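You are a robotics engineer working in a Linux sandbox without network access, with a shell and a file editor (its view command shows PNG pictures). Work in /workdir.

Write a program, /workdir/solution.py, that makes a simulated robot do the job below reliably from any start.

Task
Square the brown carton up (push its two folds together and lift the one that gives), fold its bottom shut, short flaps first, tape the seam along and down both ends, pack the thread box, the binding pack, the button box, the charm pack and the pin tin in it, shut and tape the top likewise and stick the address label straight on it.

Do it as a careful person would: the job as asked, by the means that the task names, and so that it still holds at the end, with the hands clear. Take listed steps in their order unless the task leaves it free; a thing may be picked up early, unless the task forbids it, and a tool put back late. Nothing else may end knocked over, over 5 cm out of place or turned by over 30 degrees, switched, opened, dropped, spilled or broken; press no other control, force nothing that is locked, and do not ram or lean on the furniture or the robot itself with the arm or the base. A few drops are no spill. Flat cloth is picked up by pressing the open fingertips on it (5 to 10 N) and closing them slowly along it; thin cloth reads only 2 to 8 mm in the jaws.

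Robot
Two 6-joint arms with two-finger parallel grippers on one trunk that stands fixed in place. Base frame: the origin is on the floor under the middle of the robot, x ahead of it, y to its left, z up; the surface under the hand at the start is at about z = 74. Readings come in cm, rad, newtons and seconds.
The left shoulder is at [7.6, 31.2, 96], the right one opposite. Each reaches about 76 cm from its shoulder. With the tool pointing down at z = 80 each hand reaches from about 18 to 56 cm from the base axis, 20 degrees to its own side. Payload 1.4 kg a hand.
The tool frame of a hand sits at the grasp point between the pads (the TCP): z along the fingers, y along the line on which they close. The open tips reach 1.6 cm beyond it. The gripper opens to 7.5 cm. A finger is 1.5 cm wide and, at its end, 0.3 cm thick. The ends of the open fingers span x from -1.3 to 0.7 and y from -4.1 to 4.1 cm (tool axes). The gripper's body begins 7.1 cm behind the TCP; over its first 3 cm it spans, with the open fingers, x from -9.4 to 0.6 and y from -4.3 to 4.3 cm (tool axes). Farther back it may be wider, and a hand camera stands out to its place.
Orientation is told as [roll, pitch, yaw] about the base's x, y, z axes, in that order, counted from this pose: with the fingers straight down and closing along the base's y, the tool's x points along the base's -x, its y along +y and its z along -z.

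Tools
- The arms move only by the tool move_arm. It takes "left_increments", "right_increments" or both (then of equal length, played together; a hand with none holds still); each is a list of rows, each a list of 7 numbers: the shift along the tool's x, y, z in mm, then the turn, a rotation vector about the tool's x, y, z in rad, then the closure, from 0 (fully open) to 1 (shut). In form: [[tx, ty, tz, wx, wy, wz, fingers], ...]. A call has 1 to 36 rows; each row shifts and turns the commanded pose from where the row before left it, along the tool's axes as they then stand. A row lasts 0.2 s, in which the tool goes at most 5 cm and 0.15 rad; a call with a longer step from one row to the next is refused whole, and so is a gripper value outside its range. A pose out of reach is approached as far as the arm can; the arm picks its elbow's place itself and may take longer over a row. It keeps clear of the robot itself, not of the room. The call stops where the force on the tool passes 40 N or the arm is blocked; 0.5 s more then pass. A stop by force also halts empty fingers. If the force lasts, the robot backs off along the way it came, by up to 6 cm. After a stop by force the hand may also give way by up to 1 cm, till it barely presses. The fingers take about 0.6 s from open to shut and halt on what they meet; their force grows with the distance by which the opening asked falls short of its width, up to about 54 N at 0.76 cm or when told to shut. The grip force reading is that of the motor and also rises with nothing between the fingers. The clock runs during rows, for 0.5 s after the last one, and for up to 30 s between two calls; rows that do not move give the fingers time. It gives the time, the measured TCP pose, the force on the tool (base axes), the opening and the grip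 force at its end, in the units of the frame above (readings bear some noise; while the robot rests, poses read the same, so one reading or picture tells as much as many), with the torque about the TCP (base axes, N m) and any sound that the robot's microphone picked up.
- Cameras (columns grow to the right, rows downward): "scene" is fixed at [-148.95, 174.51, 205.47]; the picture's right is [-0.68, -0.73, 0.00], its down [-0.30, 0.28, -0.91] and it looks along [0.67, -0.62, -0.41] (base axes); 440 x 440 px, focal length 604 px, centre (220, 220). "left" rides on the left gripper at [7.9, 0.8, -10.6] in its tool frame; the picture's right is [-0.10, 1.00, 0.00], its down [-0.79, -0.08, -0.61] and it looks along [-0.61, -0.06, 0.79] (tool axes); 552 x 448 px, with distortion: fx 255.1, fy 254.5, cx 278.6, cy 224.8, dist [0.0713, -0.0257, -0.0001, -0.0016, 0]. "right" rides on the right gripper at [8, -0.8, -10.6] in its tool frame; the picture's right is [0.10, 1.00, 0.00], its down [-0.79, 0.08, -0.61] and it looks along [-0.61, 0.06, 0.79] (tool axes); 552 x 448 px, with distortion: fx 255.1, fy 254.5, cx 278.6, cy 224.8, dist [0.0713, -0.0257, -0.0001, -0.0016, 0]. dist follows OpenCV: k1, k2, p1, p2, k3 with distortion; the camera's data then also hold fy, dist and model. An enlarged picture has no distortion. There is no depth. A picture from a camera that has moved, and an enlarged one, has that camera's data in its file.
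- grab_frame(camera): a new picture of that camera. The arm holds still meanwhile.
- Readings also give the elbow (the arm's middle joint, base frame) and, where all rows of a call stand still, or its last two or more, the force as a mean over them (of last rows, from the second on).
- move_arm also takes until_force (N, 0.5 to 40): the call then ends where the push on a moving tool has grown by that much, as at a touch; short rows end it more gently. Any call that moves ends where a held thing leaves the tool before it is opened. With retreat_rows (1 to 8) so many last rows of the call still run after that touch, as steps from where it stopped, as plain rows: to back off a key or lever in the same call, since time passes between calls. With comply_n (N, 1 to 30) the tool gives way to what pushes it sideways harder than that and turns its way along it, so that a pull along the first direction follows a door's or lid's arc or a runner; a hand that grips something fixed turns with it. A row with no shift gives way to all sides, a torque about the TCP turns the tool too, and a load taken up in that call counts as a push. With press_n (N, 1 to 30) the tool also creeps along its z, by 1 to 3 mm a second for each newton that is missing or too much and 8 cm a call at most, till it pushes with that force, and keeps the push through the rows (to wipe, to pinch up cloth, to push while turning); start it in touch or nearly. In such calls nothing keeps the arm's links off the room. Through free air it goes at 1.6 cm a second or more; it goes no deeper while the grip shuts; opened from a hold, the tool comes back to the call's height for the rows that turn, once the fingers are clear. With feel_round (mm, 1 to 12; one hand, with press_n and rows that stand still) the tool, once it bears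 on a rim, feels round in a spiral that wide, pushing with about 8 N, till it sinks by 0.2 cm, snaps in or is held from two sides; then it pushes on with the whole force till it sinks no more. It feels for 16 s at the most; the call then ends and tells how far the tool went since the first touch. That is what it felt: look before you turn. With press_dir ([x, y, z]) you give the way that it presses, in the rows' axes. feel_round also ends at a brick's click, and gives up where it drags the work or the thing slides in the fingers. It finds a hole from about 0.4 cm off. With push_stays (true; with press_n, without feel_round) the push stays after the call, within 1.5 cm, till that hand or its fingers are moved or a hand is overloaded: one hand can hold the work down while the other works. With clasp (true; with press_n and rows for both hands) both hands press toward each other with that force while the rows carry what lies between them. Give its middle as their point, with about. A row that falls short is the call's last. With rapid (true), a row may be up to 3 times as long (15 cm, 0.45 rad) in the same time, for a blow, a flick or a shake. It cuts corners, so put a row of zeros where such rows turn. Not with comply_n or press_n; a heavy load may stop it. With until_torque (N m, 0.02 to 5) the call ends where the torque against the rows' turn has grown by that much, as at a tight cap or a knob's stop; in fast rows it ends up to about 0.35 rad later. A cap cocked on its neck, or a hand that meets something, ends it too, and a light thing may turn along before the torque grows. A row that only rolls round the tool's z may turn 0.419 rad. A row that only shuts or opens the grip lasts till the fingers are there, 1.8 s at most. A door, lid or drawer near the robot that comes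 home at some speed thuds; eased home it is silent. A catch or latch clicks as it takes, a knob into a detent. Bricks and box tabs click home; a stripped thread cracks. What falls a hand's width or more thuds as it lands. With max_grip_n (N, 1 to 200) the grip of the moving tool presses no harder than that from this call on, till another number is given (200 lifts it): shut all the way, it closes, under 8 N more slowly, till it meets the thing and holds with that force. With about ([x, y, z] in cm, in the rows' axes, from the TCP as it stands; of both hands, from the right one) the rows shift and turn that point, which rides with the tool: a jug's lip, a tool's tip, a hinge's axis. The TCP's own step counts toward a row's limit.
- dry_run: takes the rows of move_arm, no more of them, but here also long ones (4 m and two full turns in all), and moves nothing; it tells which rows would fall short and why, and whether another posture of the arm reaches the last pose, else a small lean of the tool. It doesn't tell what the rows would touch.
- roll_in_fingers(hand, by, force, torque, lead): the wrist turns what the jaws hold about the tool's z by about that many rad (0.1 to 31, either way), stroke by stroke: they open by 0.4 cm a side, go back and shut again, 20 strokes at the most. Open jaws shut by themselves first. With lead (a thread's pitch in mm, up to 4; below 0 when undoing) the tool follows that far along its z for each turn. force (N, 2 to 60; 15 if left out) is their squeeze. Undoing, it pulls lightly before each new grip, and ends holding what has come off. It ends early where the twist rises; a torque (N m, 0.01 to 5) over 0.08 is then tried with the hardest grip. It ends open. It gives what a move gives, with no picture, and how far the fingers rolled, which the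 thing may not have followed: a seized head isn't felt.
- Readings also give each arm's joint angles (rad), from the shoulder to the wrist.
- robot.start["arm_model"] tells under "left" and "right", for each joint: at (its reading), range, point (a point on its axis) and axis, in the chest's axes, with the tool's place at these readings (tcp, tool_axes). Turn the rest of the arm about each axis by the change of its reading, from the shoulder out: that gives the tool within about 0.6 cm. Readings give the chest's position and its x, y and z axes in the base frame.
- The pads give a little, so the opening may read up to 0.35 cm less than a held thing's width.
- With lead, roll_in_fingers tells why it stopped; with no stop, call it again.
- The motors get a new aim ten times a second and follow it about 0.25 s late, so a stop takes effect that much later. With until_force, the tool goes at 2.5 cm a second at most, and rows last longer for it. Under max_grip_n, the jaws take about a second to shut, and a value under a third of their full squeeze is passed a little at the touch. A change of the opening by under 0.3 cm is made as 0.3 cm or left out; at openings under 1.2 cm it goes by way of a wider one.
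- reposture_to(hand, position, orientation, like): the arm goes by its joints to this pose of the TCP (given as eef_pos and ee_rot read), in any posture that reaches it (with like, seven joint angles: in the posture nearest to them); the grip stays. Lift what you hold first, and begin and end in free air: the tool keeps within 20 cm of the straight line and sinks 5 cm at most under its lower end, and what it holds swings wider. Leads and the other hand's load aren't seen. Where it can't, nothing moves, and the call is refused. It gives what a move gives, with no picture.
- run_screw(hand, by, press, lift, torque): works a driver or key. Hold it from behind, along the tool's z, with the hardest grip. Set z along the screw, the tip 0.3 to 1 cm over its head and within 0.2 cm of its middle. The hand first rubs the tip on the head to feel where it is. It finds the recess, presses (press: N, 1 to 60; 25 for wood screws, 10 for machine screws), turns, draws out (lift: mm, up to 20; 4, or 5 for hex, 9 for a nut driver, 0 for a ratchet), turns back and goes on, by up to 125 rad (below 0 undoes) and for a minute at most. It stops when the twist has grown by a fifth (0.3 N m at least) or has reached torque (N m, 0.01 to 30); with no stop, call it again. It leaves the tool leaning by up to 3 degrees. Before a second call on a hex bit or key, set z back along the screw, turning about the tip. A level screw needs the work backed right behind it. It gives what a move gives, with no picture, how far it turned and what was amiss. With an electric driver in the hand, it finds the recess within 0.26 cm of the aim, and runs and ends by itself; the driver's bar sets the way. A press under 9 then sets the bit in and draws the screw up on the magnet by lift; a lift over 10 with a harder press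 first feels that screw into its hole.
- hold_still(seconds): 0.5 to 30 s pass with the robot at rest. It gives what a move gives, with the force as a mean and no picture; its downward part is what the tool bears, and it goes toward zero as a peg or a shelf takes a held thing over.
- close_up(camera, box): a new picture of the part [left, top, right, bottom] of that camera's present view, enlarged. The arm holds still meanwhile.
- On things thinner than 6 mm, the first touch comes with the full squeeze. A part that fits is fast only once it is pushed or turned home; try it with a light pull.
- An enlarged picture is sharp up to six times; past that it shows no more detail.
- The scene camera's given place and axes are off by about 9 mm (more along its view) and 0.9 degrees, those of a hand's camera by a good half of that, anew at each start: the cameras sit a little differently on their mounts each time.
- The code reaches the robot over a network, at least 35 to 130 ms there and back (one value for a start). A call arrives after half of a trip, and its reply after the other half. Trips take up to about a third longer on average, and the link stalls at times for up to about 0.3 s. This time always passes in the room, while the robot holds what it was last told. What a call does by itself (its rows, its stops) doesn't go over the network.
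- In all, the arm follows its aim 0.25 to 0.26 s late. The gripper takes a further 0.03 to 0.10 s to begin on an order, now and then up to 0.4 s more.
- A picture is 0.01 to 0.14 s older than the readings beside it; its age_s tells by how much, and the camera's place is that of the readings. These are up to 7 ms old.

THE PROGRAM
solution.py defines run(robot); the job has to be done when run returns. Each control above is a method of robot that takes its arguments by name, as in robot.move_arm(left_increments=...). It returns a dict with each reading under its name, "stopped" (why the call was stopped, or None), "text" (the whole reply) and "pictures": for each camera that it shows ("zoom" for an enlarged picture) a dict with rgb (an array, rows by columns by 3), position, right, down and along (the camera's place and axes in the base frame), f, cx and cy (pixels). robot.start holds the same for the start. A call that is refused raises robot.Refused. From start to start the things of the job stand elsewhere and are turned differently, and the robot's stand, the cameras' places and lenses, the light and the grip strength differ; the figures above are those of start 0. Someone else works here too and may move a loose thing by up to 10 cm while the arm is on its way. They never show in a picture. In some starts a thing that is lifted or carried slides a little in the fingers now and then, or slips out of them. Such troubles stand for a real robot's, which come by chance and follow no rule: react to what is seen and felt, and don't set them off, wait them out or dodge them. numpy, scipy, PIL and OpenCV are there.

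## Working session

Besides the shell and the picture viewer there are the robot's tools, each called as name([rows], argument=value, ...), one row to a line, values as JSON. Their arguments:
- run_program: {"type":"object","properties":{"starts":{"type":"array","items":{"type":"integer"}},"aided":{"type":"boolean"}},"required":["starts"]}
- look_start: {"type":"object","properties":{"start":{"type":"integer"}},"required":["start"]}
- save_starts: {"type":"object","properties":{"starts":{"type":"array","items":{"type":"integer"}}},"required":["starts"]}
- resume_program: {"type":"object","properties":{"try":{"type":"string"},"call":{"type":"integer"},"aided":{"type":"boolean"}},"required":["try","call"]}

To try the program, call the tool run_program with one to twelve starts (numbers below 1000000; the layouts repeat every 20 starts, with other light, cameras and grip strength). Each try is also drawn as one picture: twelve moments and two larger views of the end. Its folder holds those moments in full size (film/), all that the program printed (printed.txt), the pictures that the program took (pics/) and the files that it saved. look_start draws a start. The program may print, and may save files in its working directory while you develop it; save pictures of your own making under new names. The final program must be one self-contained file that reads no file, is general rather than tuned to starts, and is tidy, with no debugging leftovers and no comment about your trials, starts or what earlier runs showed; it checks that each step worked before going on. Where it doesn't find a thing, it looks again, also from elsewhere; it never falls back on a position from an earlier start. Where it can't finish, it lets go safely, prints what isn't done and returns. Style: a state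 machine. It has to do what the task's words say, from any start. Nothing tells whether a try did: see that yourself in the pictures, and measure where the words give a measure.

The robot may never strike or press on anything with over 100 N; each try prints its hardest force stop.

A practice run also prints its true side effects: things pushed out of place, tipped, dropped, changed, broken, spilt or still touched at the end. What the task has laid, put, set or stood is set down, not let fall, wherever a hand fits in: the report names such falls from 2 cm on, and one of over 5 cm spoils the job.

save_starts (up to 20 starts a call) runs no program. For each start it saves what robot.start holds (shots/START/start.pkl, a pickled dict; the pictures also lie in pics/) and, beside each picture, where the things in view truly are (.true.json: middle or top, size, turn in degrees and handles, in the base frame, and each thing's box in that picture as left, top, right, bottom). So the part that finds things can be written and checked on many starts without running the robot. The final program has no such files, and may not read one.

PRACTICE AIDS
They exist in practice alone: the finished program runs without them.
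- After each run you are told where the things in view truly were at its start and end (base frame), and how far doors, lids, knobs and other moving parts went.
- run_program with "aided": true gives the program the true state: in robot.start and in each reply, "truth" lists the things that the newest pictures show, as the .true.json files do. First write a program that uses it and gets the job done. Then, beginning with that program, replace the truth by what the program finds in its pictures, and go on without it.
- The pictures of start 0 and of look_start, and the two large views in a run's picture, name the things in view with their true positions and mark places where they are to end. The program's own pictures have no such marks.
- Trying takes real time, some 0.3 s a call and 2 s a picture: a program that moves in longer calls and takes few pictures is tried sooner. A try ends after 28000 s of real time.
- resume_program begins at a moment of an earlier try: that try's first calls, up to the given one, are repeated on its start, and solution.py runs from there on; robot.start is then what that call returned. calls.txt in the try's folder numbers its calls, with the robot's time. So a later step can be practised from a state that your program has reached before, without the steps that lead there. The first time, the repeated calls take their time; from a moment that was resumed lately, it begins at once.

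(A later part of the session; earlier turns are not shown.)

```bash
cd /workdir && cat src/40_rig.py src/50_carton.py src/55_sight.py
```

```text
# ---------------------------------------------------------------- moving

class Way:
    """A waypoint: tool pose, opening of the jaws (None: as it is), and the push of the tool's working point."""

    def __init__(self, tool, opening=None, push=(0, 0, 0), point=FINGERTIP):
        self.tool, self.opening, self.push, self.point = tool, opening, np.asarray(push, float), point


def heard(reply, sound):
    return any(line.startswith("heard") and sound in line for line in reply["text"].split("\n"))


def rest_pose(arm):
    return pose((30, 48 * arm.side, 98), hand_axes(0, 10, 0))


class Rig:
    """Both arms and the cameras, in true coordinates."""

    def __init__(self, robot):
        self.robot = robot
        self.left, self.right = self.arms = Arm("left", robot.start), Arm("right", robot.start)
        self.calibration = Calibration(self.arms)
        self.things = {}               # the blocks that cover each thing on the table
        self.random = np.random.default_rng(0)

    def take(self, reply):
        for arm in self.arms:
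            arm.take(reply)
        return reply

    def rows(self, arm, ways, counts):
        """The rows that lead an arm through its waypoints, and the state after each."""
        rows, states = [], []
        command, goal, push, closure = arm.command, arm.goal, arm.push, arm.closure
        for way, count in zip(ways, counts):
            target = closure if way.opening is None else float(np.clip(1 - way.opening / JAW, 0, 1))
            for share in np.arange(1, count + 1) / count:
                tool, pushing = between(goal, way.tool, share, way.point), mix(push, way.push, share)
                aimed = arm.aim(tool, pushing, way.point)
                distance, angle = gap(command, aimed)
                if distance > 4.9 or angle > 0.148:
                    aimed = between(command, aimed, min(4.9 / (distance + 1e-9), 0.148 / (angle + 1e-9)))
                step = inverse(command) @ aimed
                fingers = closure + share * (target - closure)
                rows.append([float(v) for v in (*step[:3, 3] * 10, *turn_vector(step[:3, :3]), fingers)])
                command = aimed
                states.append((command, tool, pushing, fingers))
            goal, push, closure = way.tool, way.push, target
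        return rows, states

    def move(self, paths, speed=15.0, spin=35.0, rest=0, **options):
        """Leads the arms through their waypoints together, at so many cm and degrees a second."""
        paths = {arm: [w if isinstance(w, Way) else Way(w) for w in (p if isinstance(p, list) else [p])]
                 for arm, p in paths.items()}
        length = max(len(ways) for ways in paths.values())
        counts = np.ones(length, int)
        for arm, ways in paths.items():
            ways += [ways[-1]] * (length - len(ways) + rest)
            goal, aimed = arm.goal, arm.command
            for index, way in enumerate(ways[:length]):
                following = arm.aim(way.tool, way.push, way.point)
                distance, angle = np.maximum(gap(goal, way.tool), gap(aimed, following))
                needed = max(distance / speed, np.degrees(angle) / spin) / 0.2
                counts[index] = max(counts[index], int(np.ceil(needed - 0.05)))
                goal, aimed = way.tool, following
        counts = [*counts, *[1] * rest]
        plans = {arm: self.rows(arm, ways, counts) for arm, ways in paths.items()}
        total = sum(counts)
        for first in range(0, total, 36):
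            last = min(first + 36, total)
            rows = {arm.name + "_increments": plan[0][first:last] for arm, plan in plans.items()}
            reply = self.take(self.robot.move_arm(**rows, **options))
            for arm, plan in plans.items():
                arm.command, arm.goal, arm.push, arm.closure = plan[1][last - 1]
                arm.point = paths[arm][-1].point
            if reply["stopped"] or "out of reach" in reply["text"]:
                for arm in plans:
                    arm.command, arm.goal, arm.push = arm.read, arm.now(), np.zeros(3)
                raise Trouble("an arm was stopped: " + (reply["stopped"] or "out of reach"))
        return reply

    def insist(self, steps, most=6.0, within=0.4, tries=2, level=False, **options):
        """Leads the arms through steps and pushes harder, by so many newtons at most, where they fall behind."""
        extra = {arm: np.zeros(3) for arm in self.arms}
        counted = np.array([1, 1, 0 if level else 1])
        for step in steps:
            for _ in range(tries):
                self.move({arm: Way(way.tool, way.opening, way.push + extra[arm], way.point)
                           for arm, way in step.items()}, **options)
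                for arm in step:
                    more = extra[arm] + 0.8 * arm.effort(arm.miss() * counted) * counted
                    extra[arm] = more / max(1, np.linalg.norm(more) / most)
                if max(np.linalg.norm(arm.miss() * counted) for arm in step) < within:
                    break

    def other(self, arm):
        return self.right if arm is self.left else self.left

    def clearance(self, arm, tool, opening, skip=(), alone=False):
        """How far an arm at a pose stays from the room and, unless it is taken to be alone, from the other arm."""
        spheres = body(arm, tool, opening)
        if spheres is None:
            return -10.0
        blocks = FURNITURE + [b for name, blocks in self.things.items() if name not in skip for b in blocks]
        least = distance_to_blocks(spheres, blocks)
        other = self.other(arm)
        others = None if alone else body(other, other.eased(other.goal, other.point), JAW * (1 - other.closure))
        return least if others is None else min(least, distance_between(spheres, others) - 1.0)

    def route(self, arm, goal, opening, margin=2.0):
        """Tool poses that lead an arm round everything to a goal, or None."""
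        if self.clearance(arm, goal, opening) < -1.0:
            return None
        ends = [arm.goal, goal]
        start, end = (arm.within(arm.solve(tool)[0], 0.03) for tool in ends)
        rooms = [self.clearance(arm, tool, opening) for tool in ends]

        def leg(a, b):
            count = 1 + int(max(np.abs(b - a) * (20, 20, 18, 11, 9, 7)))
            tools = [arm.chain(a + (b - a) * share)[0] for share in np.arange(1, count + 1) / count]
            for index in self.random.permutation(count):
                tool = tools[index]
                near = [max(room, -1.0) - 0.4 + 0.15 * gap(tool, at)[0] for room, at in zip(rooms, ends)]
                if self.clearance(arm, tool, opening) < min(margin, *near):
                    return None
            return tools

        def lifted(tool, spread):
            offset = self.random.normal(size=3) * spread + Z * self.random.uniform(0, 3 * spread)
            angles, room = arm.solve(shifted(tool, offset - tool[:3, 2] * self.random.uniform(0, 2 * spread)))
            return arm.within(angles, 0.1)

        direct = leg(start, end)
        if direct is not None:
            return direct[:-1] + [goal]
        trees = [[(start, [])], [(end, [])]]
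        for attempt in range(240):
            tree, facing = trees[attempt % 2], trees[1 - attempt % 2]
            origin, way = tree[self.random.integers(len(tree)) if attempt % 4 > 1 else 0]
            via = lifted(arm.chain(origin)[0], 2.0 + attempt / 40)
            if attempt > 20 and attempt % 3 == 0:
                via = via + self.random.uniform(0, 0.6) * (arm.home_angles * (0, 1, 1, 1, 1, 0) - via)
            out = leg(origin, via)
            if out is None:
                continue
            tree.append((via, way + out))
            for meeting, rest in sorted(facing, key=lambda node: np.abs(node[0] - via).max())[:3]:
                across = leg(via, meeting)
                if across is not None:
                    tools = way + out + across[:-1] + rest[::-1]
                    return (tools if attempt % 2 == 0 else tools[::-1]) + [goal]
        return None

    def travel(self, arm, way, speed):
        """Takes one arm through free air to a waypoint, if there is a way."""
        opening = JAW * (1 - arm.closure)
        arm.goal = arm.eased(arm.goal, arm.point)
        if way.opening is not None and way.opening < opening - 0.3:
            self.move({arm: Way(arm.goal, way.opening)}, rest=1)
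            opening = way.opening
        tools = self.route(arm, arm.eased(way.tool, way.point), arm.opening if len(arm.cargo) else opening)
        if tools is not None:
            self.move({arm: [Way(tool) for tool in tools[:-1]] + [Way(way.tool, None, way.push, way.point)]},
                      speed=speed, spin=42)
            if way.opening is not None and way.opening > opening + 0.3:
                self.move({arm: way}, rest=1)
        return tools is not None

    def go(self, goals, speed=25.0):
        """Takes the arms to their waypoints one after the other; one that is in the way steps aside."""
        waiting = {arm: way if isinstance(way, Way) else Way(way) for arm, way in goals.items()}
        aside = list(waiting)[1:]
        while waiting:
            done = next((arm for arm, way in waiting.items() if self.travel(arm, way, speed)), None)
            if done is not None:
                del waiting[done]
            elif not aside or not self.travel(aside[0], Way(rest_pose(aside.pop())), speed):
                raise Trouble("no free way for the %s hand" % next(iter(waiting)).name)

    def grip(self, openings, **options):
        """Sets the jaws and gives them time."""
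        ways = {arm: Way(arm.goal, opening, arm.push, arm.point) for arm, opening in openings.items()}
        return self.move(ways, rest=3, **options)

    def wait(self, seconds):
        self.take(self.robot.hold_still(seconds=seconds))

    def look(self, arm):
        view = View(self.robot.grab_frame(camera=arm.name)["pictures"][arm.name])
        self.calibration.place(arm, view)
        return view



# ---------------------------------------------------------------- the carton's shape

LENGTH, WIDTH, HEIGHT = 23.7, 16.7, 10.1   # outside of the walls
CARD, FLAP = 0.35, 8.0
SHORT_HINGE, LONG_HINGE = 4.7, 5.1         # above the middle of the walls
LID = LONG_HINGE + CARD                    # outer face of the shut flaps, with a little to spare
OUTWARD = np.array([X, -X, Y, -Y])         # the two short walls, then the two long ones
FLAT_SHEAR = 88.0
OPEN, SHUT = (0.0,) * 4, (90.0,) * 4


class Carton:
    """Place and shape of the carton.

    Its frame lies in the middle of the walls, with x along the long ones and z out of the end that is
    worked on. It lies on the long wall at +y, or stands with that end up. Shear is how far it is from
    square; flaps and under tell how far the flaps of that end and of the other one are bent inward.
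    """

    def __init__(self, place, lying, shear=0.0, flaps=OPEN, under=OPEN):
        self.place, self.lying, self.shear = np.array(place, float), lying, shear
        self.flaps, self.under = np.array(flaps, float), np.array(under, float)
        self.depth = LONG_HINGE + (FLAP if self.under[2] < 45 else CARD / 2)
        height = CARD + (WIDTH / 2 - CARD) * np.cos(np.radians(shear)) if lying else self.depth
        self.frame = flat_pose(*self.place[:2], TABLE + height, self.place[2])
        if lying:
            self.frame = self.frame @ pose(axes=about(X, -90))

    def but(self, **changes):
        now = dict(place=self.place, lying=self.lying, shear=self.shear, flaps=self.flaps, under=self.under)
        return Carton(**{**now, **changes})

    def blocks(self):
        """The four walls, the flaps that are worked on, and the other flaps."""
        slant = about(Z, -self.shear)
        walls, flaps, under = [], [], []
        for index, outward in enumerate(OUTWARD):
            short = index < 2
            normal = slant @ outward if short else outward
            middle = (outward * (LENGTH / 2 - CARD) if short else slant @ outward * (WIDTH / 2 - CARD))
            middle = middle + normal * CARD / 2
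            edge = np.array([-normal[1], normal[0], 0])
            span = (WIDTH if short else LENGTH) - 2 * CARD
            walls.append(block(self.frame @ pose(middle, np.array([edge, Z, normal]).T), (span, HEIGHT, CARD)))
            for up, degrees, plates in ((1, self.flaps[index], flaps), (-1, self.under[index], under)):
                cos, sin = np.cos(np.radians(degrees)), np.sin(np.radians(degrees))
                axes = np.array([up * edge, up * cos * Z - sin * normal, cos * normal + up * sin * Z]).T
                hinge = pose(middle + up * Z * (SHORT_HINGE if short else LONG_HINGE), axes)
                plates.append(block(self.frame @ hinge, (span - 0.3, FLAP, CARD), (0, FLAP / 2, 0)))
        return walls + flaps + under

    def near(self, place, distance, degrees):
        return np.hypot(*(self.place - place)[:2]) < distance and abs(self.place[2] - place[2]) < degrees


# ---------------------------------------------------------------- fitting shapes to pictures

@lru_cache(maxsize=None)
def prism(half, sides):
    """A block's faces (normal, distance) and points on its edges, each with the two faces that meet there."""
    angles = np.arange(sides) * 2 * np.pi / sides
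    normals = np.vstack([np.c_[np.cos(angles), np.sin(angles), 0 * angles], Z, -Z])
    distances = np.linalg.norm(normals * half, axis=1)
    corners = np.c_[np.cos(angles + np.pi / sides), np.sin(angles + np.pi / sides), 0 * angles]
    corners *= np.array(half) / np.cos(np.pi / sides)
    spacing, up, points, faces = max(0.4, max(half) / 10), half[2] * Z, [], []
    for side, corner in enumerate(corners):
        for start, end, other in ((corner - up, corner + up, (side + 1) % sides),
                                  (corners[side - 1] + up, corner + up, sides),
                                  (corners[side - 1] - up, corner - up, sides + 1)):
            count = int(np.linalg.norm(end - start) / spacing + 0.5)
            points += [mix(start, end, (index + 0.5) / count) for index in range(count)]
            faces += [(side, other)] * count
    return normals, distances, np.array(points), np.array(faces)


def form(solid):
    return prism(tuple(solid.half), solid.sides)


def outline(blocks):
    return np.vstack([apply(solid.frame, form(solid)[2]) for solid in blocks])


def hidden(eye, points, blocks):
    """Which points lie behind or within a block."""
    covered = np.zeros(len(points), bool)
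    for solid in blocks:
        normals, distances = form(solid)[:2]
        back = inverse(solid.frame)
        start = normals @ apply(back, eye) - distances + 0.03
        rates = apply(back, points) @ normals.T - distances + 0.03 - start + 1e-9
        crossings = -start / rates
        enters, leaves = np.where(rates < 0, crossings, 0).max(1), np.where(rates > 0, crossings, 1).min(1)
        covered |= enters < leaves
    return covered


def contour(view, blocks, screens=()):
    """Which points of the outline show as a block's border, their outward normals in the picture,
    and whether they border the whole shape."""
    borders, outward, lengthwise = [], [], []
    for solid in blocks:
        normals, distances, _, faces = form(solid)
        facing = normals @ apply(inverse(solid.frame), view.eye) > distances
        first, second = normals[faces.T] @ solid.frame[:3, :3].T
        borders.append(facing[faces[:, 0]] != facing[faces[:, 1]])
        outward.append(first + second)
        lengthwise.append(unit(np.cross(first, second)))
    points, outward, lengthwise = outline(blocks), np.vstack(outward), np.vstack(lengthwise)
    shown = np.flatnonzero(np.concatenate(borders) & (view.sample(view.clear, view.project(points)) > 0.99))
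    shown = shown[~hidden(view.eye, points[shown], [*blocks, *screens])]
    points = points[shown]
    aside = unit(np.cross(points - view.eye, lengthwise[shown]))
    aside *= np.sign((aside * outward[shown]).sum(1, keepdims=True))
    pixels, beside, ahead = (view.project(points + 0.05 * step) for step in (0, aside, lengthwise[shown]))
    normals = unit((ahead - pixels)[:, ::-1] * (1, -1) + 1e-9)
    normals *= np.sign(((beside - pixels) * normals).sum(1, keepdims=True))
    return shown, normals, ~hidden(view.eye, mix(view.eye, points + 0.3 * aside, 3), blocks)


class Sight:
    """Looks for things of certain colours in a few views."""

    STEPS = np.linspace(-3, 3, 25)

    def __init__(self, views, colours, screens=()):
        self.views, self.screens = views, screens
        self.shares = [view.share(colours) for view in views]

    def votes(self, points):
        """For each view 1 where a point shows in the colours, -1 where it does not, and 0 where it is out of sight."""
        votes = []
        for view, share in zip(self.views, self.shares):
            pixels = view.project(points)
            votes.append(view.sample(view.clear * (2 * share - 1), pixels))
        return np.array(votes)

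    def search(self, blocks, centre, reach, yaws, step):
        """The place (x, y, yaw) where most of a shape shows in the colours and least of the ground round it."""
        skin = np.vstack([apply(solid.frame, form(solid)[2] * (1 - np.minimum(0.5 * step / solid.half, 1)))
                          for solid in blocks])
        skin = skin[::1 + len(skin) // 250]
        angles = np.radians(np.arange(0, 360, 6))
        directions = np.c_[np.cos(angles), np.sin(angles), 0 * angles]
        foot = skin[skin[:, 2] < skin[:, 2].min() + 1.5]
        middle = foot.mean(0)
        spokes = (((foot - middle) @ directions.T).max(0) + 2 * step) / np.maximum(directions @ directions.T, 1e-3)
        ring = middle + directions * spokes.min(1, keepdims=True)
        ring[:, 2] = outline(blocks)[:, 2].min()
        levels, layer = np.unique(np.round(np.r_[skin[:, 2], ring[:, 2]] / step), return_inverse=True)
        count, rim = int(reach / step), int(np.abs(np.linalg.norm(np.vstack([skin, ring])[:, :2], axis=1)).max() / step) + 2
        ticks = np.arange(-count - rim, count + rim + 1) * step
        votes = self.votes(np.stack(np.meshgrid(levels * step, centre[0] + ticks, centre[1] + ticks,
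                                                indexing="ij"), -1)[..., [1, 2, 0]])
        filled = votes.sum(0) / (np.abs(votes).sum(0) + 0.5)
        free = np.maximum(-votes.min(0), filled * -1)
        best = -np.inf, None
        for yaw in yaws:
            cells = np.round(np.vstack([skin, ring]) @ about(Z, yaw).T / step).astype(int) + rim
            parts = [(filled if index < len(skin) else free)[level, x:x + 2 * count + 1, y:y + 2 * count + 1]
                     for index, (level, (x, y, _)) in enumerate(zip(layer, cells))]
            score = sum(parts[:len(skin)]) / len(skin) + 0.4 * sum(parts[len(skin):]) / len(ring)
            if score.max() > best[0]:
                best = score.max(), np.array(np.unravel_index(score.argmax(), score.shape)), yaw
        return np.array([*(np.asarray(centre[:2]) + (best[1] - count) * step), best[2]])

    def edges(self, blocks, scale, only=None):
        """For each view, the edges that lie next to the outer outline or to some chosen points of the outline."""
        points, found = outline(blocks), []
        for view, share in zip(self.views, self.shares):
            shown, normals, outer = contour(view, blocks, self.screens)
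            used = outer if only is None else only[shown]
            if not used.any():
                continue
            shown, normals, outer = shown[used], normals[used], outer[used]
            pixels = view.project(points[shown])
            width = np.maximum(scale * view.focal[0] / np.linalg.norm(points[shown] - view.eye, axis=1), 1.5)
            line = pixels[:, None] + (width[:, None] * self.STEPS)[..., None] * normals[:, None]
            layers = np.dstack([view.tones, share])
            change = view.sample(layers, line + normals[:, None]) - view.sample(layers, line - normals[:, None])
            signal = 1.5 * np.linalg.norm(change[..., :3], axis=2) + outer[:, None] * np.maximum(-change[..., 3], 0)
            signal *= (view.sample(view.clear, line) > 0.99) * np.exp(-self.STEPS ** 2 / 4)
            weights = signal ** 4 + 1e-12
            targets = pixels + (weights @ self.STEPS / weights.sum(1) * width)[:, None] * normals
            found.append((view, shown, normals, targets, 1 - 1 / (1 + (signal.max(1) / 0.3) ** 2), width))
        return found

    def match(self, blocks, scale=0.12, only=None):
        """How many points of the outline show, and the share of them that lie on edges."""
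        strengths = np.concatenate([[], *(edge[4] for edge in self.edges(blocks, scale, only))])
        return len(strengths), strengths.sum() / (len(strengths) + 3)

    def fit(self, shape, values, spread, scales=(0.6, 0.4, 0.3, 0.2, 0.15, 0.1, 0.1), only=None):
        """Changes the values of a shape till its outline lies on the pictures' edges."""
        first, values, spread = np.array(values, float), np.array(values, float), np.array(spread, float)
        for scale in scales:
            nudged = np.array([outline(shape(values + 0.01 * step)) for step in (0 * spread, *np.diag(spread))])
            normal, pull = np.eye(len(values)), (first - values) / spread
            for view, shown, normals, targets, strength, width in self.edges(shape(values), scale, only):
                misses = ((targets - view.project(nudged[:, shown])) * normals).sum(2) / width
                slopes = (misses[0] - misses[1:]) / 0.01
                weighted = slopes * strength / (1 + misses[0] ** 2)
                normal, pull = normal + weighted @ slopes.T, pull + weighted @ misses[0]
            values = values + np.linalg.solve(normal, pull) * spread
        return values


# ---------------------------------------------------------------- finding things

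BROWN = {"card": 1.0, "tape": 1.0, "yellow": 0.7, "wood": 0.5}
TABLE_MIDDLE, TABLE_REACH = (45.0, 0.0), 62.0


def find_flat(sight, shape, level, centre, reach, yaws, step):
    """The frame of a thing that rests on a level surface, and how well it fits."""
    def blocks(place):
        return shape(flat_pose(*place[:2], level, place[2]))

    place = sight.search(blocks((0, 0, 0)), centre, reach, yaws, step)
    place = sight.fit(blocks, place, (1, 1, 8 if len(yaws) > 1 else 0.01))
    return flat_pose(*place[:2], level, place[2]), sight.match(blocks(place))


def fit_carton(sight, guess, reach, turn_by):
    """The carton that is most like a guess and fits the views, and how well it does."""
    def carton(values):
        return guess.but(place=values[:3], shear=values[3], flaps=values[4:])

    def blocks(values):
        return carton(values).blocks()

    yaws = guess.place[2] + np.arange(-turn_by, turn_by + 1, 4)
    found = sight.search(guess.but(place=(0, 0, 0)).blocks(), guess.place, reach, yaws, 1.0)
    spread = (1.5, 1.5, 6, 0.02 if guess.shear > 80 else 6, *[0.01] * 4)
    fits = [sight.fit(blocks, np.r_[place, guess.shear, guess.flaps], spread, (1.2, 0.9, 0.7, 0.5, 0.35, 0.25, 0.15))
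            for place in (found, guess.place)]
    values = max(fits, key=lambda values: sight.match(blocks(values))[1])
    owner = np.concatenate([[index] * len(form(solid)[2]) for index, solid in enumerate(guess.blocks())])
    if not guess.lying and guess.flaps[2] < SHUT[2]:
        for flap in (2, 3, 0, 1):
            def merit(degrees):
                count, share = sight.match(blocks(np.where(np.arange(8) == 4 + flap, degrees, values)), 0.2, owner == 4 + flap)
                return (count * share + 4) / (count + 10) - 0.0015 * abs(degrees - guess.flaps[flap])
            values[4 + flap] = max(np.arange(-9, 112, 4), key=merit)
        spread = (*spread[:4], 3, 3, 3, 3)
    values = sight.fit(blocks, values, spread, (0.2, 0.12, 0.1), owner >= 0)
    return carton(values), sight.match(blocks(values))
```

```bash
cd /workdir && cat src/60_fold.py src/62_gun.py
```

```text
# ---------------------------------------------------------------- handling the carton

FLAT_PLACE = (39.5, -16.5, 90.0)    # x, y and heading where it is squared up,
LYING_PLACE = (39.8, -8.5, 90.0)    # where it lies on its side,
TAPING_PLACE = (44.0, -8.8, 145.0)  # where it is folded and taped,
PACKING_PLACE = (42.8, -7.2, 150.0)  # where it is packed
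LABEL_PLACE = (42.0, -4.5, 170.0)   # and where it gets its label
CARTON_WEIGHT = 1.3
MAT_FRICTION = 0.4


def lean_axes(frame, along=0.0, across=0.0, yaw=0.0):
    """Fingers down, with the wrist leant toward the frame's x by along and toward its y by across."""
    return frame[:3, :3] @ about(X, -across) @ about(Y, along) @ about(Z, yaw) @ DOWN


def touch(frame, point, axes, force=(0, 0, 0), opening=None):
    """A waypoint with the fingertips at a point of a frame, pushing with a force in its axes."""
    return Way(tool_at(apply(frame, point), axes, FINGERTIP), opening, frame[:3, :3] @ force)


def together(steps):
    return {arm: [step[arm] for step in steps] for arm in steps[0]}


def lift_off(rig, arms, offset=(0, 0, 3)):
    """Ends the hands' push and lifts them."""
    rig.move({arm: [Way(arm.goal), shifted(arm.goal, offset)] for arm in arms}, speed=6)


def drag(rig, carton, place):
    """Slides the flat or the shut carton over the mat under two fingertips."""
    spread, top = (10.5, TABLE + 1.0) if carton.lying else (8.0, TABLE + 2 * LID)
    press = 9.0
    others = [b for name, blocks in rig.things.items() if name != "carton" for b in blocks]
    distance = np.hypot(*(carton.place - place)[:2]) + np.radians(abs(carton.place[2] - place[2])) * spread
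    shares = np.linspace(0, 1, 2 + int(distance / 2.5))

    def path(power):
        return [(*mix(carton.place, place, share ** power)[:2], mix(carton.place, place, share)[2]) for share in shares]

    def room(places):
        outlines = [outline(carton.but(place=at).blocks()) for at in places[1:]]
        return min(distance_to_blocks(np.c_[points, np.zeros(len(points))], others) for points in outlines)

    def tips(at):
        return {arm: apply(flat_pose(*at[:2], top, at[2]), (arm.side * spread, 0, 0)) for arm in rig.arms}

    def hands(at, rise, force, toward=None):
        ways = {}
        for arm, point in tips(at).items():
            pull = 0 if toward is None else MAT_FRICTION * force * unit(point - tips(toward)[arm] + 1e-6)
            axes = hand_axes(-15 * arm.side, 12, -15 * arm.side)
            ways[arm] = touch(np.eye(4), point + rise * Z, axes, pull - force * Z, 0)
        return ways

    places = max((path(power) for power in (1, 0.5, 2)), key=lambda places: min(room(places), 1.5))
    rig.go(hands(places[0], 3, 0))
    rig.move(together([hands(places[0], 0, 0), hands(places[0], 0, press)]), speed=4)
    rig.insist([hands(at, 0, press, before) for before, at in zip(places, places[1:])], most=3, speed=5, level=True)
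    rig.move(together([hands(place, 0, press), hands(place, 0, 0), hands(place, 3, 0)]), speed=5)
    return carton.but(place=place)


def square_up(rig, carton):
    """Pushes the two folds together, lifts the one that gives, and bends it past square so that it stays."""
    left, right = rig.arms
    side = WIDTH - 2 * CARD
    wall = carton.blocks()[2].frame
    frame = flat_pose(*wall[:2, 3], TABLE, carton.place[2] - 90)
    stop, hinge = np.array([0, 11.7, 0.2]), np.array([0, -11.7, 0.4])
    tip, left_axes = (-0.1, 0, TIP), frame[:3, :3] @ hand_axes(0, 0, -45)

    def at(degrees, force, roll=0, steep=None, bite=1.0, back=0.0):
        fold = hinge + (side - 0.1) * about(X, -degrees) @ -Y
        line = unit(fold - stop)
        press = line if steep is None else about(X, -steep) @ -Y
        axes = frame[:3, :3] @ hand_axes(0, min(0.27 * degrees, -roll, 33), roll)
        point = (-0.1, 0, TIP - bite)
        return {left: Way(tool_at(apply(frame, stop + back * Y), left_axes, tip), 0,
                          frame[:3, :3] @ (line * (1, 1, 0) * force - 2 * Z * (force > 0)), tip),
                right: Way(tool_at(apply(frame, fold + back * press), axes, point), 0,
                           frame[:3, :3] @ (-press * force), point)}

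    opened = 90 - carton.shear
    lifting = [(30, 9, 0), (45, 6, -10), (60, 5, -20), (75, 4, -30), (90, 4, -40)]
    if opened < 15:
        start = at(0, 0, bite=0.2, back=1.3)
    else:
        start = at(opened, 0, np.interp(opened, (30, 90), (0, -40)), back=1.5)
    rig.go({arm: Way(shifted(way.tool, 5 * Z), 0) for arm, way in start.items()})
    rig.move(start, speed=8)
    if opened < 15:
        breaking = ((2, 3), (5, 16), (8, 20), (12, 18), (20, 13))
        rig.move(together([at(degrees, force, bite=0.5) for degrees, force in breaking]), speed=4, spin=10)
    rig.move(together([at(*step) for step in lifting if step[0] > opened] + [at(97, 6, -45, 70)]), speed=6, spin=20)
    rig.move({left: [shifted(left.goal, (0, 5, 6)), shifted(left.goal, (0, 22, 16))]})
    rig.move({right: [at(*step, 80)[right] for step in ((105, 6, -45), (120, 5, -40), (135, 4, -35))]}, speed=6, spin=20)
    rig.wait(6)
    rig.move({right: [at(degrees, force, -40, 80)[right] for degrees, force in ((120, 1), (100, 0), (85, 0))]},
             speed=6, spin=20)
    rig.move({right: shifted(right.goal, (0, -5, 6))})
    return carton.but(place=(*wall[:2, 3], carton.place[2]), shear=0.0)


def stand_up(rig, carton, place):
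    """Pinches the upper long flap of the lying carton and stands it on its far end."""
    hand = rig.left
    standing = carton.but(place=place, lying=False)
    offset = inverse(carton.frame) @ carton.blocks()[7].frame
    grip = pose(apply(offset, (0, 2, 0)) + 3 * X, lean_axes(np.eye(4), 55, 0, 180))
    edge = carton.frame @ pose((0, WIDTH / 2, -carton.depth))

    def tipped(degrees):
        return edge @ pose(axes=about(X, degrees)) @ inverse(edge) @ carton.frame

    def rising(degrees):
        return pose((tipped(degrees) @ grip)[:3, 3], (tipped(22) @ grip)[:3, :3])

    def carrying(share, lift):
        frame = between(tipped(22), standing.frame, share)
        frame[2, 3] = TABLE + carton.depth * abs(frame[2, 2]) + WIDTH / 2 * abs(frame[2, 1]) + lift
        return frame @ grip

    rig.go({hand: Way(rising(0) @ pose((0, 0, -5.5)), 4), rig.right: rest_pose(rig.right)})
    rig.move({hand: rising(0)}, speed=6)
    rig.move({hand: [Way(rising(degrees), opening) for degrees, opening in ((0, 2.4), (8, 1.9), (16, 1.3), (22, 1.2))]},
             speed=6)
    rig.grip({hand: 0})
    note("flap", hand.opening)
    hand.load = (CARTON_WEIGHT, apply(inverse(grip), (0, 0, 0)))
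    rig.move({hand: [carrying(0, 1.5)] + [carrying(share, 2) for share in (0.25, 0.5, 0.75, 1)]}, speed=8, spin=22, rest=2)
    rig.move({hand: carrying(1, 0)}, speed=3)
    hand.load = None
    rig.grip({hand: 3.5})
    back = carrying(1, 0) @ pose((0, 0, -5.5))
    rig.move({hand: [back, shifted(back @ pose((0, 0, -1)), 4 * Z)]})
    return standing


def shift(rig, carton, place):
    """Pinches a long flap of the standing carton and slides it to another place."""
    moved = carton.but(place=place)
    motion = moved.frame @ inverse(carton.frame)
    back = pose((0, 0, -5.5))

    def room(option):
        arm, tool = option
        tools = tool, tool @ back, motion @ tool, motion @ tool @ back
        reach = min(arm.solve(at)[1] for at in tools)
        return min(10 * reach, *(rig.clearance(arm, at, 3.5, skip=("carton",), alone=True) for at in tools), 3)

    grips = [(arm, flap @ pose((np.sign(lean) * 2, 2, 0), lean_axes(pose(axes=about(X, -90)), lean, 0, yaw)))
             for arm in rig.arms for flap, _, _ in carton.blocks()[7:5:-1] for lean in (35, -35, 50, -50, 15, -15)
             for yaw in (0, 180)]
    hand, tool = max(grips, key=room)
    note("shift", hand.name, room((hand, tool)), tool[:3, 3], tool[:3, 2])
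    rig.go({hand: Way(tool @ back, 3.5), rig.other(hand): rest_pose(rig.other(hand))})
    rig.move({hand: tool}, speed=6)
    rig.grip({hand: 0}, max_grip_n=200)
    rig.insist([{hand: Way(motion @ tool)}], most=3, within=0.3, level=True, speed=4, spin=12)
    rig.grip({hand: 3.5})
    rig.move({hand: motion @ tool @ back})
    return moved


def clasp(rig, frame, force, across, clear=0.0, along=(30, 22)):
    """Waypoints with the two hands' tips against the end walls, at the origin of a frame."""
    return {arm: touch(frame, (arm.side * (LENGTH / 2 + clear), 0, 0), lean_axes(frame, lean * arm.side, tilt, -90),
                       (-arm.side * force, 0, 0), 0) for arm, lean, tilt in zip(rig.arms, along, across)}


def lay_over(rig, carton):
    """Lifts the carton off its open flaps by its end walls, lets it swing, and lays it on its side."""
    radius, foot, force = WIDTH / 2 + 5, 13.9, 8.0
    start = carton.frame @ pose((0, 5, 0.8))
    end = flat_pose(41.5, -8.5, TABLE + radius, 90)

    def rolled(degrees):
        cos, sin = np.cos(np.radians(degrees)), np.sin(np.radians(degrees))
        return end @ pose((0, radius * sin + foot * (1 - cos), radius * (cos - 1) + foot * sin + 0.2))

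    high = rolled(22)
    high[2, 3] = TABLE + 20.5
    midway = between(start, high, 0.5)
    midway[2, 3] = TABLE + 20.3

    def lead(steps, **options):
        rig.move(together([clasp(rig, *step) for step in steps]), **options)

    rig.go(clasp(rig, start, 0, (30, 42), 2.5))
    lead([(start, 0, (30, 42)), (start, force, (30, 42))], speed=5)
    lead([(shifted(start, 3 * Z), force, (30, 42)), (midway, force, (25, 30))], speed=7, spin=20, rest=2)
    lead([(high, force, (10, 10)), (high, force, (-12, -12))], speed=7, spin=20, rest=2)
    lead([(rolled(25), force, (-12, -12)), (rolled(12), force, (-12, -12)), (rolled(0), 0.8 * force, (-10, -10))], speed=4)
    lead([(end, 0, (-10, -10)), (end, 0, (-5, -5), 2.5)], speed=4)
    return Carton(LYING_PLACE, True, under=SHUT)


# ---------------------------------------------------------------- folding flaps

SHORT_STAGES = (0, 55, 92, 142)    # degrees of a short flap, for which the next three hold
SHORT_LEVER, SHORT_OFFSET = (6.5, 6.3, 5.3, 4.1), (3.0, 3.2, 3.8, 4.7)
SHORT_LEAN = {"left": ((38, -5, -91), (21, -1, -92), (16, -1, -93), (15, -2, -92)),
              "right": ((-10, 25, -55), (-10, 17, -87), (-4, 3, -86), (0, -2, -89))}
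LONG_STEPS = ((0, 6.8), (8, 6.8), (18, 6.8), (30, 6.8), (45, 6.7), (60, 6.6), (75, 6.3), (91, 5.9))  # degrees, lever
LONG_LEAN = {"left": ((26, -40, 148), (24, 2, 148)), "right": ((2, 32, -162), (0, 5, -162))}
STOP_LEAN = {"left": (22, -35, 148), "right": (10, 44, 155)}


def flap_point(outward, degrees, lever, off):
    """A point on the outer face of a flap, or so far off it."""
    hinge, half = (SHORT_HINGE, (LENGTH - CARD) / 2) if outward[0] else (LONG_HINGE, (WIDTH - CARD) / 2)
    cos, sin = np.cos(np.radians(degrees)), np.sin(np.radians(degrees))
    return outward * (half - lever * sin + off * cos) + Z * (hinge + lever * cos + off * sin)


def flap_force(outward, degrees, lever):
    """The push that bends a flap's crease."""
    moment = (28.0 if outward[0] else 42.0) * min(1, degrees / 15 + 0.1)
    return -(outward * np.cos(np.radians(degrees)) + Z * np.sin(np.radians(degrees))) * moment / lever


def fold_short_flaps(rig, carton):
    """Bends both short flaps at once, far past level, so that they spring back to level only."""
    def at(degrees, off=0.4, share=1.0):
        ways = {}
        for arm in rig.arms:
            outward = arm.side * X
            lever, offset, *lean = (np.interp(degrees, SHORT_STAGES, column) for column in
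                                    (SHORT_LEVER, SHORT_OFFSET, *zip(*SHORT_LEAN[arm.name])))
            ways[arm] = touch(carton.frame, flap_point(outward, degrees, lever, off) + offset * Y,
                              lean_axes(carton.frame, *lean), share * flap_force(outward, degrees, lever), 0)
        return ways

    rig.go(at(0, 2.5, 0))
    for stretch in ((0, 10, 22), (45, 68), (88, 105), (125, 144, 144)):
        rig.insist([at(degrees) for degrees in stretch], most=3, tries=1, speed=6)
    rig.wait(6)
    rig.move(together([at(115, share=0.4), at(88, share=0), at(80, 3, 0)]), speed=8)
    return carton.but(shear=0.0, flaps=(85, 85, *carton.flaps[2:]))


def fold_long_flap(rig, carton, mover):
    """Bends the long flap on one hand's side down once, while the other hand keeps the carton from sliding."""
    frame, stopper, outward = carton.frame, rig.other(mover), -mover.side * Y
    own, facing = (3, 2) if mover is rig.left else (2, 3)
    stop_height = LONG_HINGE + 3.5 if carton.flaps[facing] < 15 else 4.2

    def pushing(degrees, lever, off=0.4, share=1.0):
        force = share * flap_force(outward, degrees, lever)
        cos, sin = np.cos(np.radians(degrees)), np.sin(np.radians(degrees))
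        rubbing = -0.3 * np.linalg.norm(force) * cos * (Z * cos - outward * sin)
        return touch(frame, flap_point(outward, degrees, lever, off),
                     lean_axes(frame, *mix(*LONG_LEAN[mover.name], degrees / 90)), force + rubbing, 0)

    def stopping(off, force):
        return touch(frame, -outward * (WIDTH / 2 + 0.25 + off) + stop_height * Z,
                     lean_axes(frame, *STOP_LEAN[stopper.name]), force * (outward - 0.2 * Z), 0)

    rig.go({mover: pushing(0, 6.8, 2, 0), stopper: stopping(2, 0)})
    rig.insist([{mover: pushing(*step), stopper: stopping(0, -0.85 * flap_force(outward, *step) @ outward)}
                for step in LONG_STEPS], speed=6)
    rig.wait(3)
    rig.move({stopper: stopping(2, 0), mover: [pushing(70, 6, share=0.3), pushing(50, 6, share=0), pushing(45, 6, 3, 0)]},
             speed=8)
    flaps = carton.flaps.copy()
    flaps[own] = 50
    return carton.but(flaps=flaps)


# ---------------------------------------------------------------- the tape gun

# Its frame lies in its middle, with x toward the roller and z up while it lies on its side.
ROLLER, ROLLER_RADIUS = np.array([14.15, -5.05, 0.0]), 1.2
BLADE = np.array([13.0, -2.6, 0.0])
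GUN_LEVEL = TABLE + 2.9
GUN_WEIGHT, GUN_BALANCE = 4.3, np.array([2.5, 0.5, 0.0])
HANDLE_WIDTH = 2.2
FOREHAND = pose((-5.6, -1.75, -0.2), hand_axes(0, 25, 0))     # the grip that reaches it where it is kept
BACKHAND = pose((-5.0, -1.75, -0.7), hand_axes(180, -6, 0))   # the grip that can tape
GUN_PARK = flat_pose(38, -55, GUN_LEVEL, 40)                  # where both grips reach it
GUN_SPHERES = np.vstack(
    [beads((-14.3, -1.75, z), (-3, -1.75, z), 1.2, 6) for z in (-0.7, 0.7)]
    + [[(3.6 + 4.4 * np.cos(a), 0.9 + 4.4 * np.sin(a), z, 1.0) for a in np.arange(0, 6.28, 0.63)] for z in (-1.9, 1.9)]
    + [beads((-4, -2.7, -2.6), (11, -4.6, -2.6), 0.3, 6), beads(ROLLER - 1.7 * Z, ROLLER + 1.7 * Z, ROLLER_RADIUS, 3)])


def gun_blocks(frame):
    return [block(frame, (13, HANDLE_WIDTH, 3.8), (-8.9, -1.75, 0)), block(frame, (10.7, 10.7, 5.8), (3.6, 0.9, 0)),
            block(frame, (7, 5, 5.8), (12, -3.8, 0))]


def gun_over(carton, along, height, tilt):
    """The gun's pose with its roller in the plane of the seam and its handle raised by tilt degrees."""
    axes = about(Y, -tilt) @ np.array([-X, Z, Y]).T
    return carton @ tool_at((along, 0, height), axes, ROLLER)


def take_gun(rig, frame, grip):
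    hand, tool = rig.right, frame @ grip
    rig.go({hand: Way(tool @ pose((0, 0, -6)), 4.5)})
    rig.move({hand: tool}, speed=8)
    rig.grip({hand: 0}, max_grip_n=200)
    note("gun", hand.opening)
    if abs(hand.opening - HANDLE_WIDTH) > 0.5:
        raise Trouble("the hand missed the gun's handle")
    del rig.things["gun"]
    hand.hold("gun", carried(inverse(grip), GUN_SPHERES), (GUN_WEIGHT, apply(inverse(grip), GUN_BALANCE)))
    rig.move({hand: shifted(tool, 5 * Z)}, speed=6)


def lay_gun(rig, frame, grip):
    hand, tool = rig.right, frame @ grip
    rig.go({hand: shifted(tool, 4 * Z)}, speed=18)
    rig.move({hand: shifted(tool, 0.1 * Z)}, speed=4)
    hand.hold(None)
    rig.move({hand: tool})
    rig.grip({hand: 4.5})
    rig.things["gun"] = gun_blocks(frame)
    rig.move({hand: tool @ pose((0, 0, -6))})


class Taping:
    """One strip of tape: up the far wall, along the seam, and down the near wall."""

    END, TOP = LENGTH / 2 + ROLLER_RADIUS, LID + ROLLER_RADIUS   # the roller's middle on a wall and on the flaps
    LEG = 6.5

    def __init__(self, rig, carton):
        self.rig, self.frame = rig, carton.frame
        self.extra = np.zeros(3)       # push that makes up for the drag, in the carton's axes
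        self.paid_out = 0

    def way(self, along, height, tilt, push=(0, 0, 0)):
        return Way(gun_over(self.frame, along, height, tilt) @ BACKHAND, None, self.frame[:3, :3] @ push,
                   apply(inverse(BACKHAND), ROLLER))

    def roll(self, steps, normal=(0, 0, 0), force=0.0):
        """Leads the roller through steps while it presses along a normal; it never rolls back."""
        hand, axes, normal = self.rig.right, self.frame[:3, :3], np.asarray(normal, float)
        for step in steps:
            way = self.way(*step)
            ahead = unit(apply(way.tool, way.point) - apply(hand.goal, way.point) + 1e-9) @ axes
            for _ in range(3):
                reply = self.rig.move({hand: self.way(*step, normal * force + self.extra)}, speed=4, spin=20)
                self.paid_out += heard(reply, "rip")
                miss = hand.miss() @ axes
                miss -= normal * (normal @ miss)
                behind = miss @ ahead
                self.extra = self.extra + 0.7 * hand.effort(axes @ (miss - 0.5 * ahead * min(behind, 0))) @ axes
                self.extra /= max(1, np.linalg.norm(self.extra) / 6)
                note("roll", step, apply(inverse(self.frame) @ hand.now(), way.point), self.extra, hand.opening)
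                if np.linalg.norm(miss) > 3:
                    raise Trouble("the roller has left its way")
                if behind < 0.5:
                    break

    def shut_flaps(self):
        """The left hand's open fingers press both long flaps down."""
        hand, axes = self.rig.left, lean_axes(self.frame, 30, 0, 180)
        self.rig.go({hand: touch(self.frame, (6, 0, LID + 8), axes, opening=JAW)})
        steps = ((4, 0, JAW), (3, 8, 7), (1.5, 14, 6), (0.3, 20, 5))
        self.rig.move({hand: [touch(self.frame, (6, 0, LID + rise), axes, -force * Z, opening)
                              for rise, force, opening in steps]}, speed=4, rest=1)
        note("shut", hand.miss())
        if hand.miss()[2] < -0.8:
            raise Trouble("the long flaps do not go down")

    def steady(self, point, lean):
        """One fingertip holds the carton; more force than this would drive it into the card."""
        hand, axes = self.rig.left, lean_axes(self.frame, *lean)
        lift_off(self.rig, [hand], self.frame[:3, :3] @ (1.5, -2, 3))
        self.rig.go({hand: touch(self.frame, (*point, LID + 3), axes, opening=0)})
        self.rig.move({hand: [touch(self.frame, (*point, LID + 0.4), axes, -force * Z) for force in (0, 13)]}, speed=4)

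    def far_half(self):
        hand, end, top = self.rig.right, self.END, self.TOP
        start = (-end, LID - self.LEG, 96)
        self.rig.go({hand: self.way(-end - 2.5, *start[1:])}, speed=15)
        self.rig.move({hand: [self.way(*start), self.way(*start, 7 * X + 0.7 * Z)]}, speed=3, rest=3)
        self.extra = 1.5 * Z
        self.roll([(-end, LID - depth, 96) for depth in (4.5, 2.5, 1.2)], X, 7)
        self.roll([(-end, LID - 0.9, 96)], X, 1)
        self.extra /= 2
        self.roll([(-end, top, 95), (-9.8, top, 92)])
        self.extra[2] = 0
        self.roll([(-9, top, 90), (-7, top, 88), (-4.5, top, 84)], -Z, 11)

    def near_half(self):
        end, top = self.END, self.TOP
        self.steady((1.8, -6.3), (16, -47, 173))
        self.extra = 1.3 * X
        self.roll([(-1.5, top, 76), (1.5, top, 68), (4.5, top, 59), (7.5, top, 51), (10, top, 45)], -Z, 9)
        self.steady((-2.5, -2.2), (22, -46, 179))
        self.extra /= 2
        self.roll([(10.6, top, 45)], -Z, 1)
        self.roll([(end + 0.5, top - 0.2, 43), (end + 0.5, LID - 0.8, 41)])
        self.extra = -1.5 * Z
        self.roll([(end, LID - depth, 40) for depth in (2, 4.2, self.LEG)], -X, 6)

    def cut(self):
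        """Tips the gun till its blade bites, and backs off."""
        hand = self.rig.right
        for tilt in range(47, 73, 5):
            reach = max(ROLLER_RADIUS, -apply(gun_over(np.eye(4), 0, 0, tilt), BLADE)[0])
            way = self.way(LENGTH / 2 + reach, LID - self.LEG, tilt, self.extra - 6 * X)
            if heard(self.rig.move({hand: way}, speed=3, spin=15), "snap"):
                break
        note("cut", tilt)
        reply = self.rig.move({hand: self.way(self.END + 4, LID - 6, 58)}, speed=3)
        if heard(reply, "rip"):
            raise Trouble("the tape is not cut")
        lift_off(self.rig, [self.rig.left], (0, 2, 3))
```

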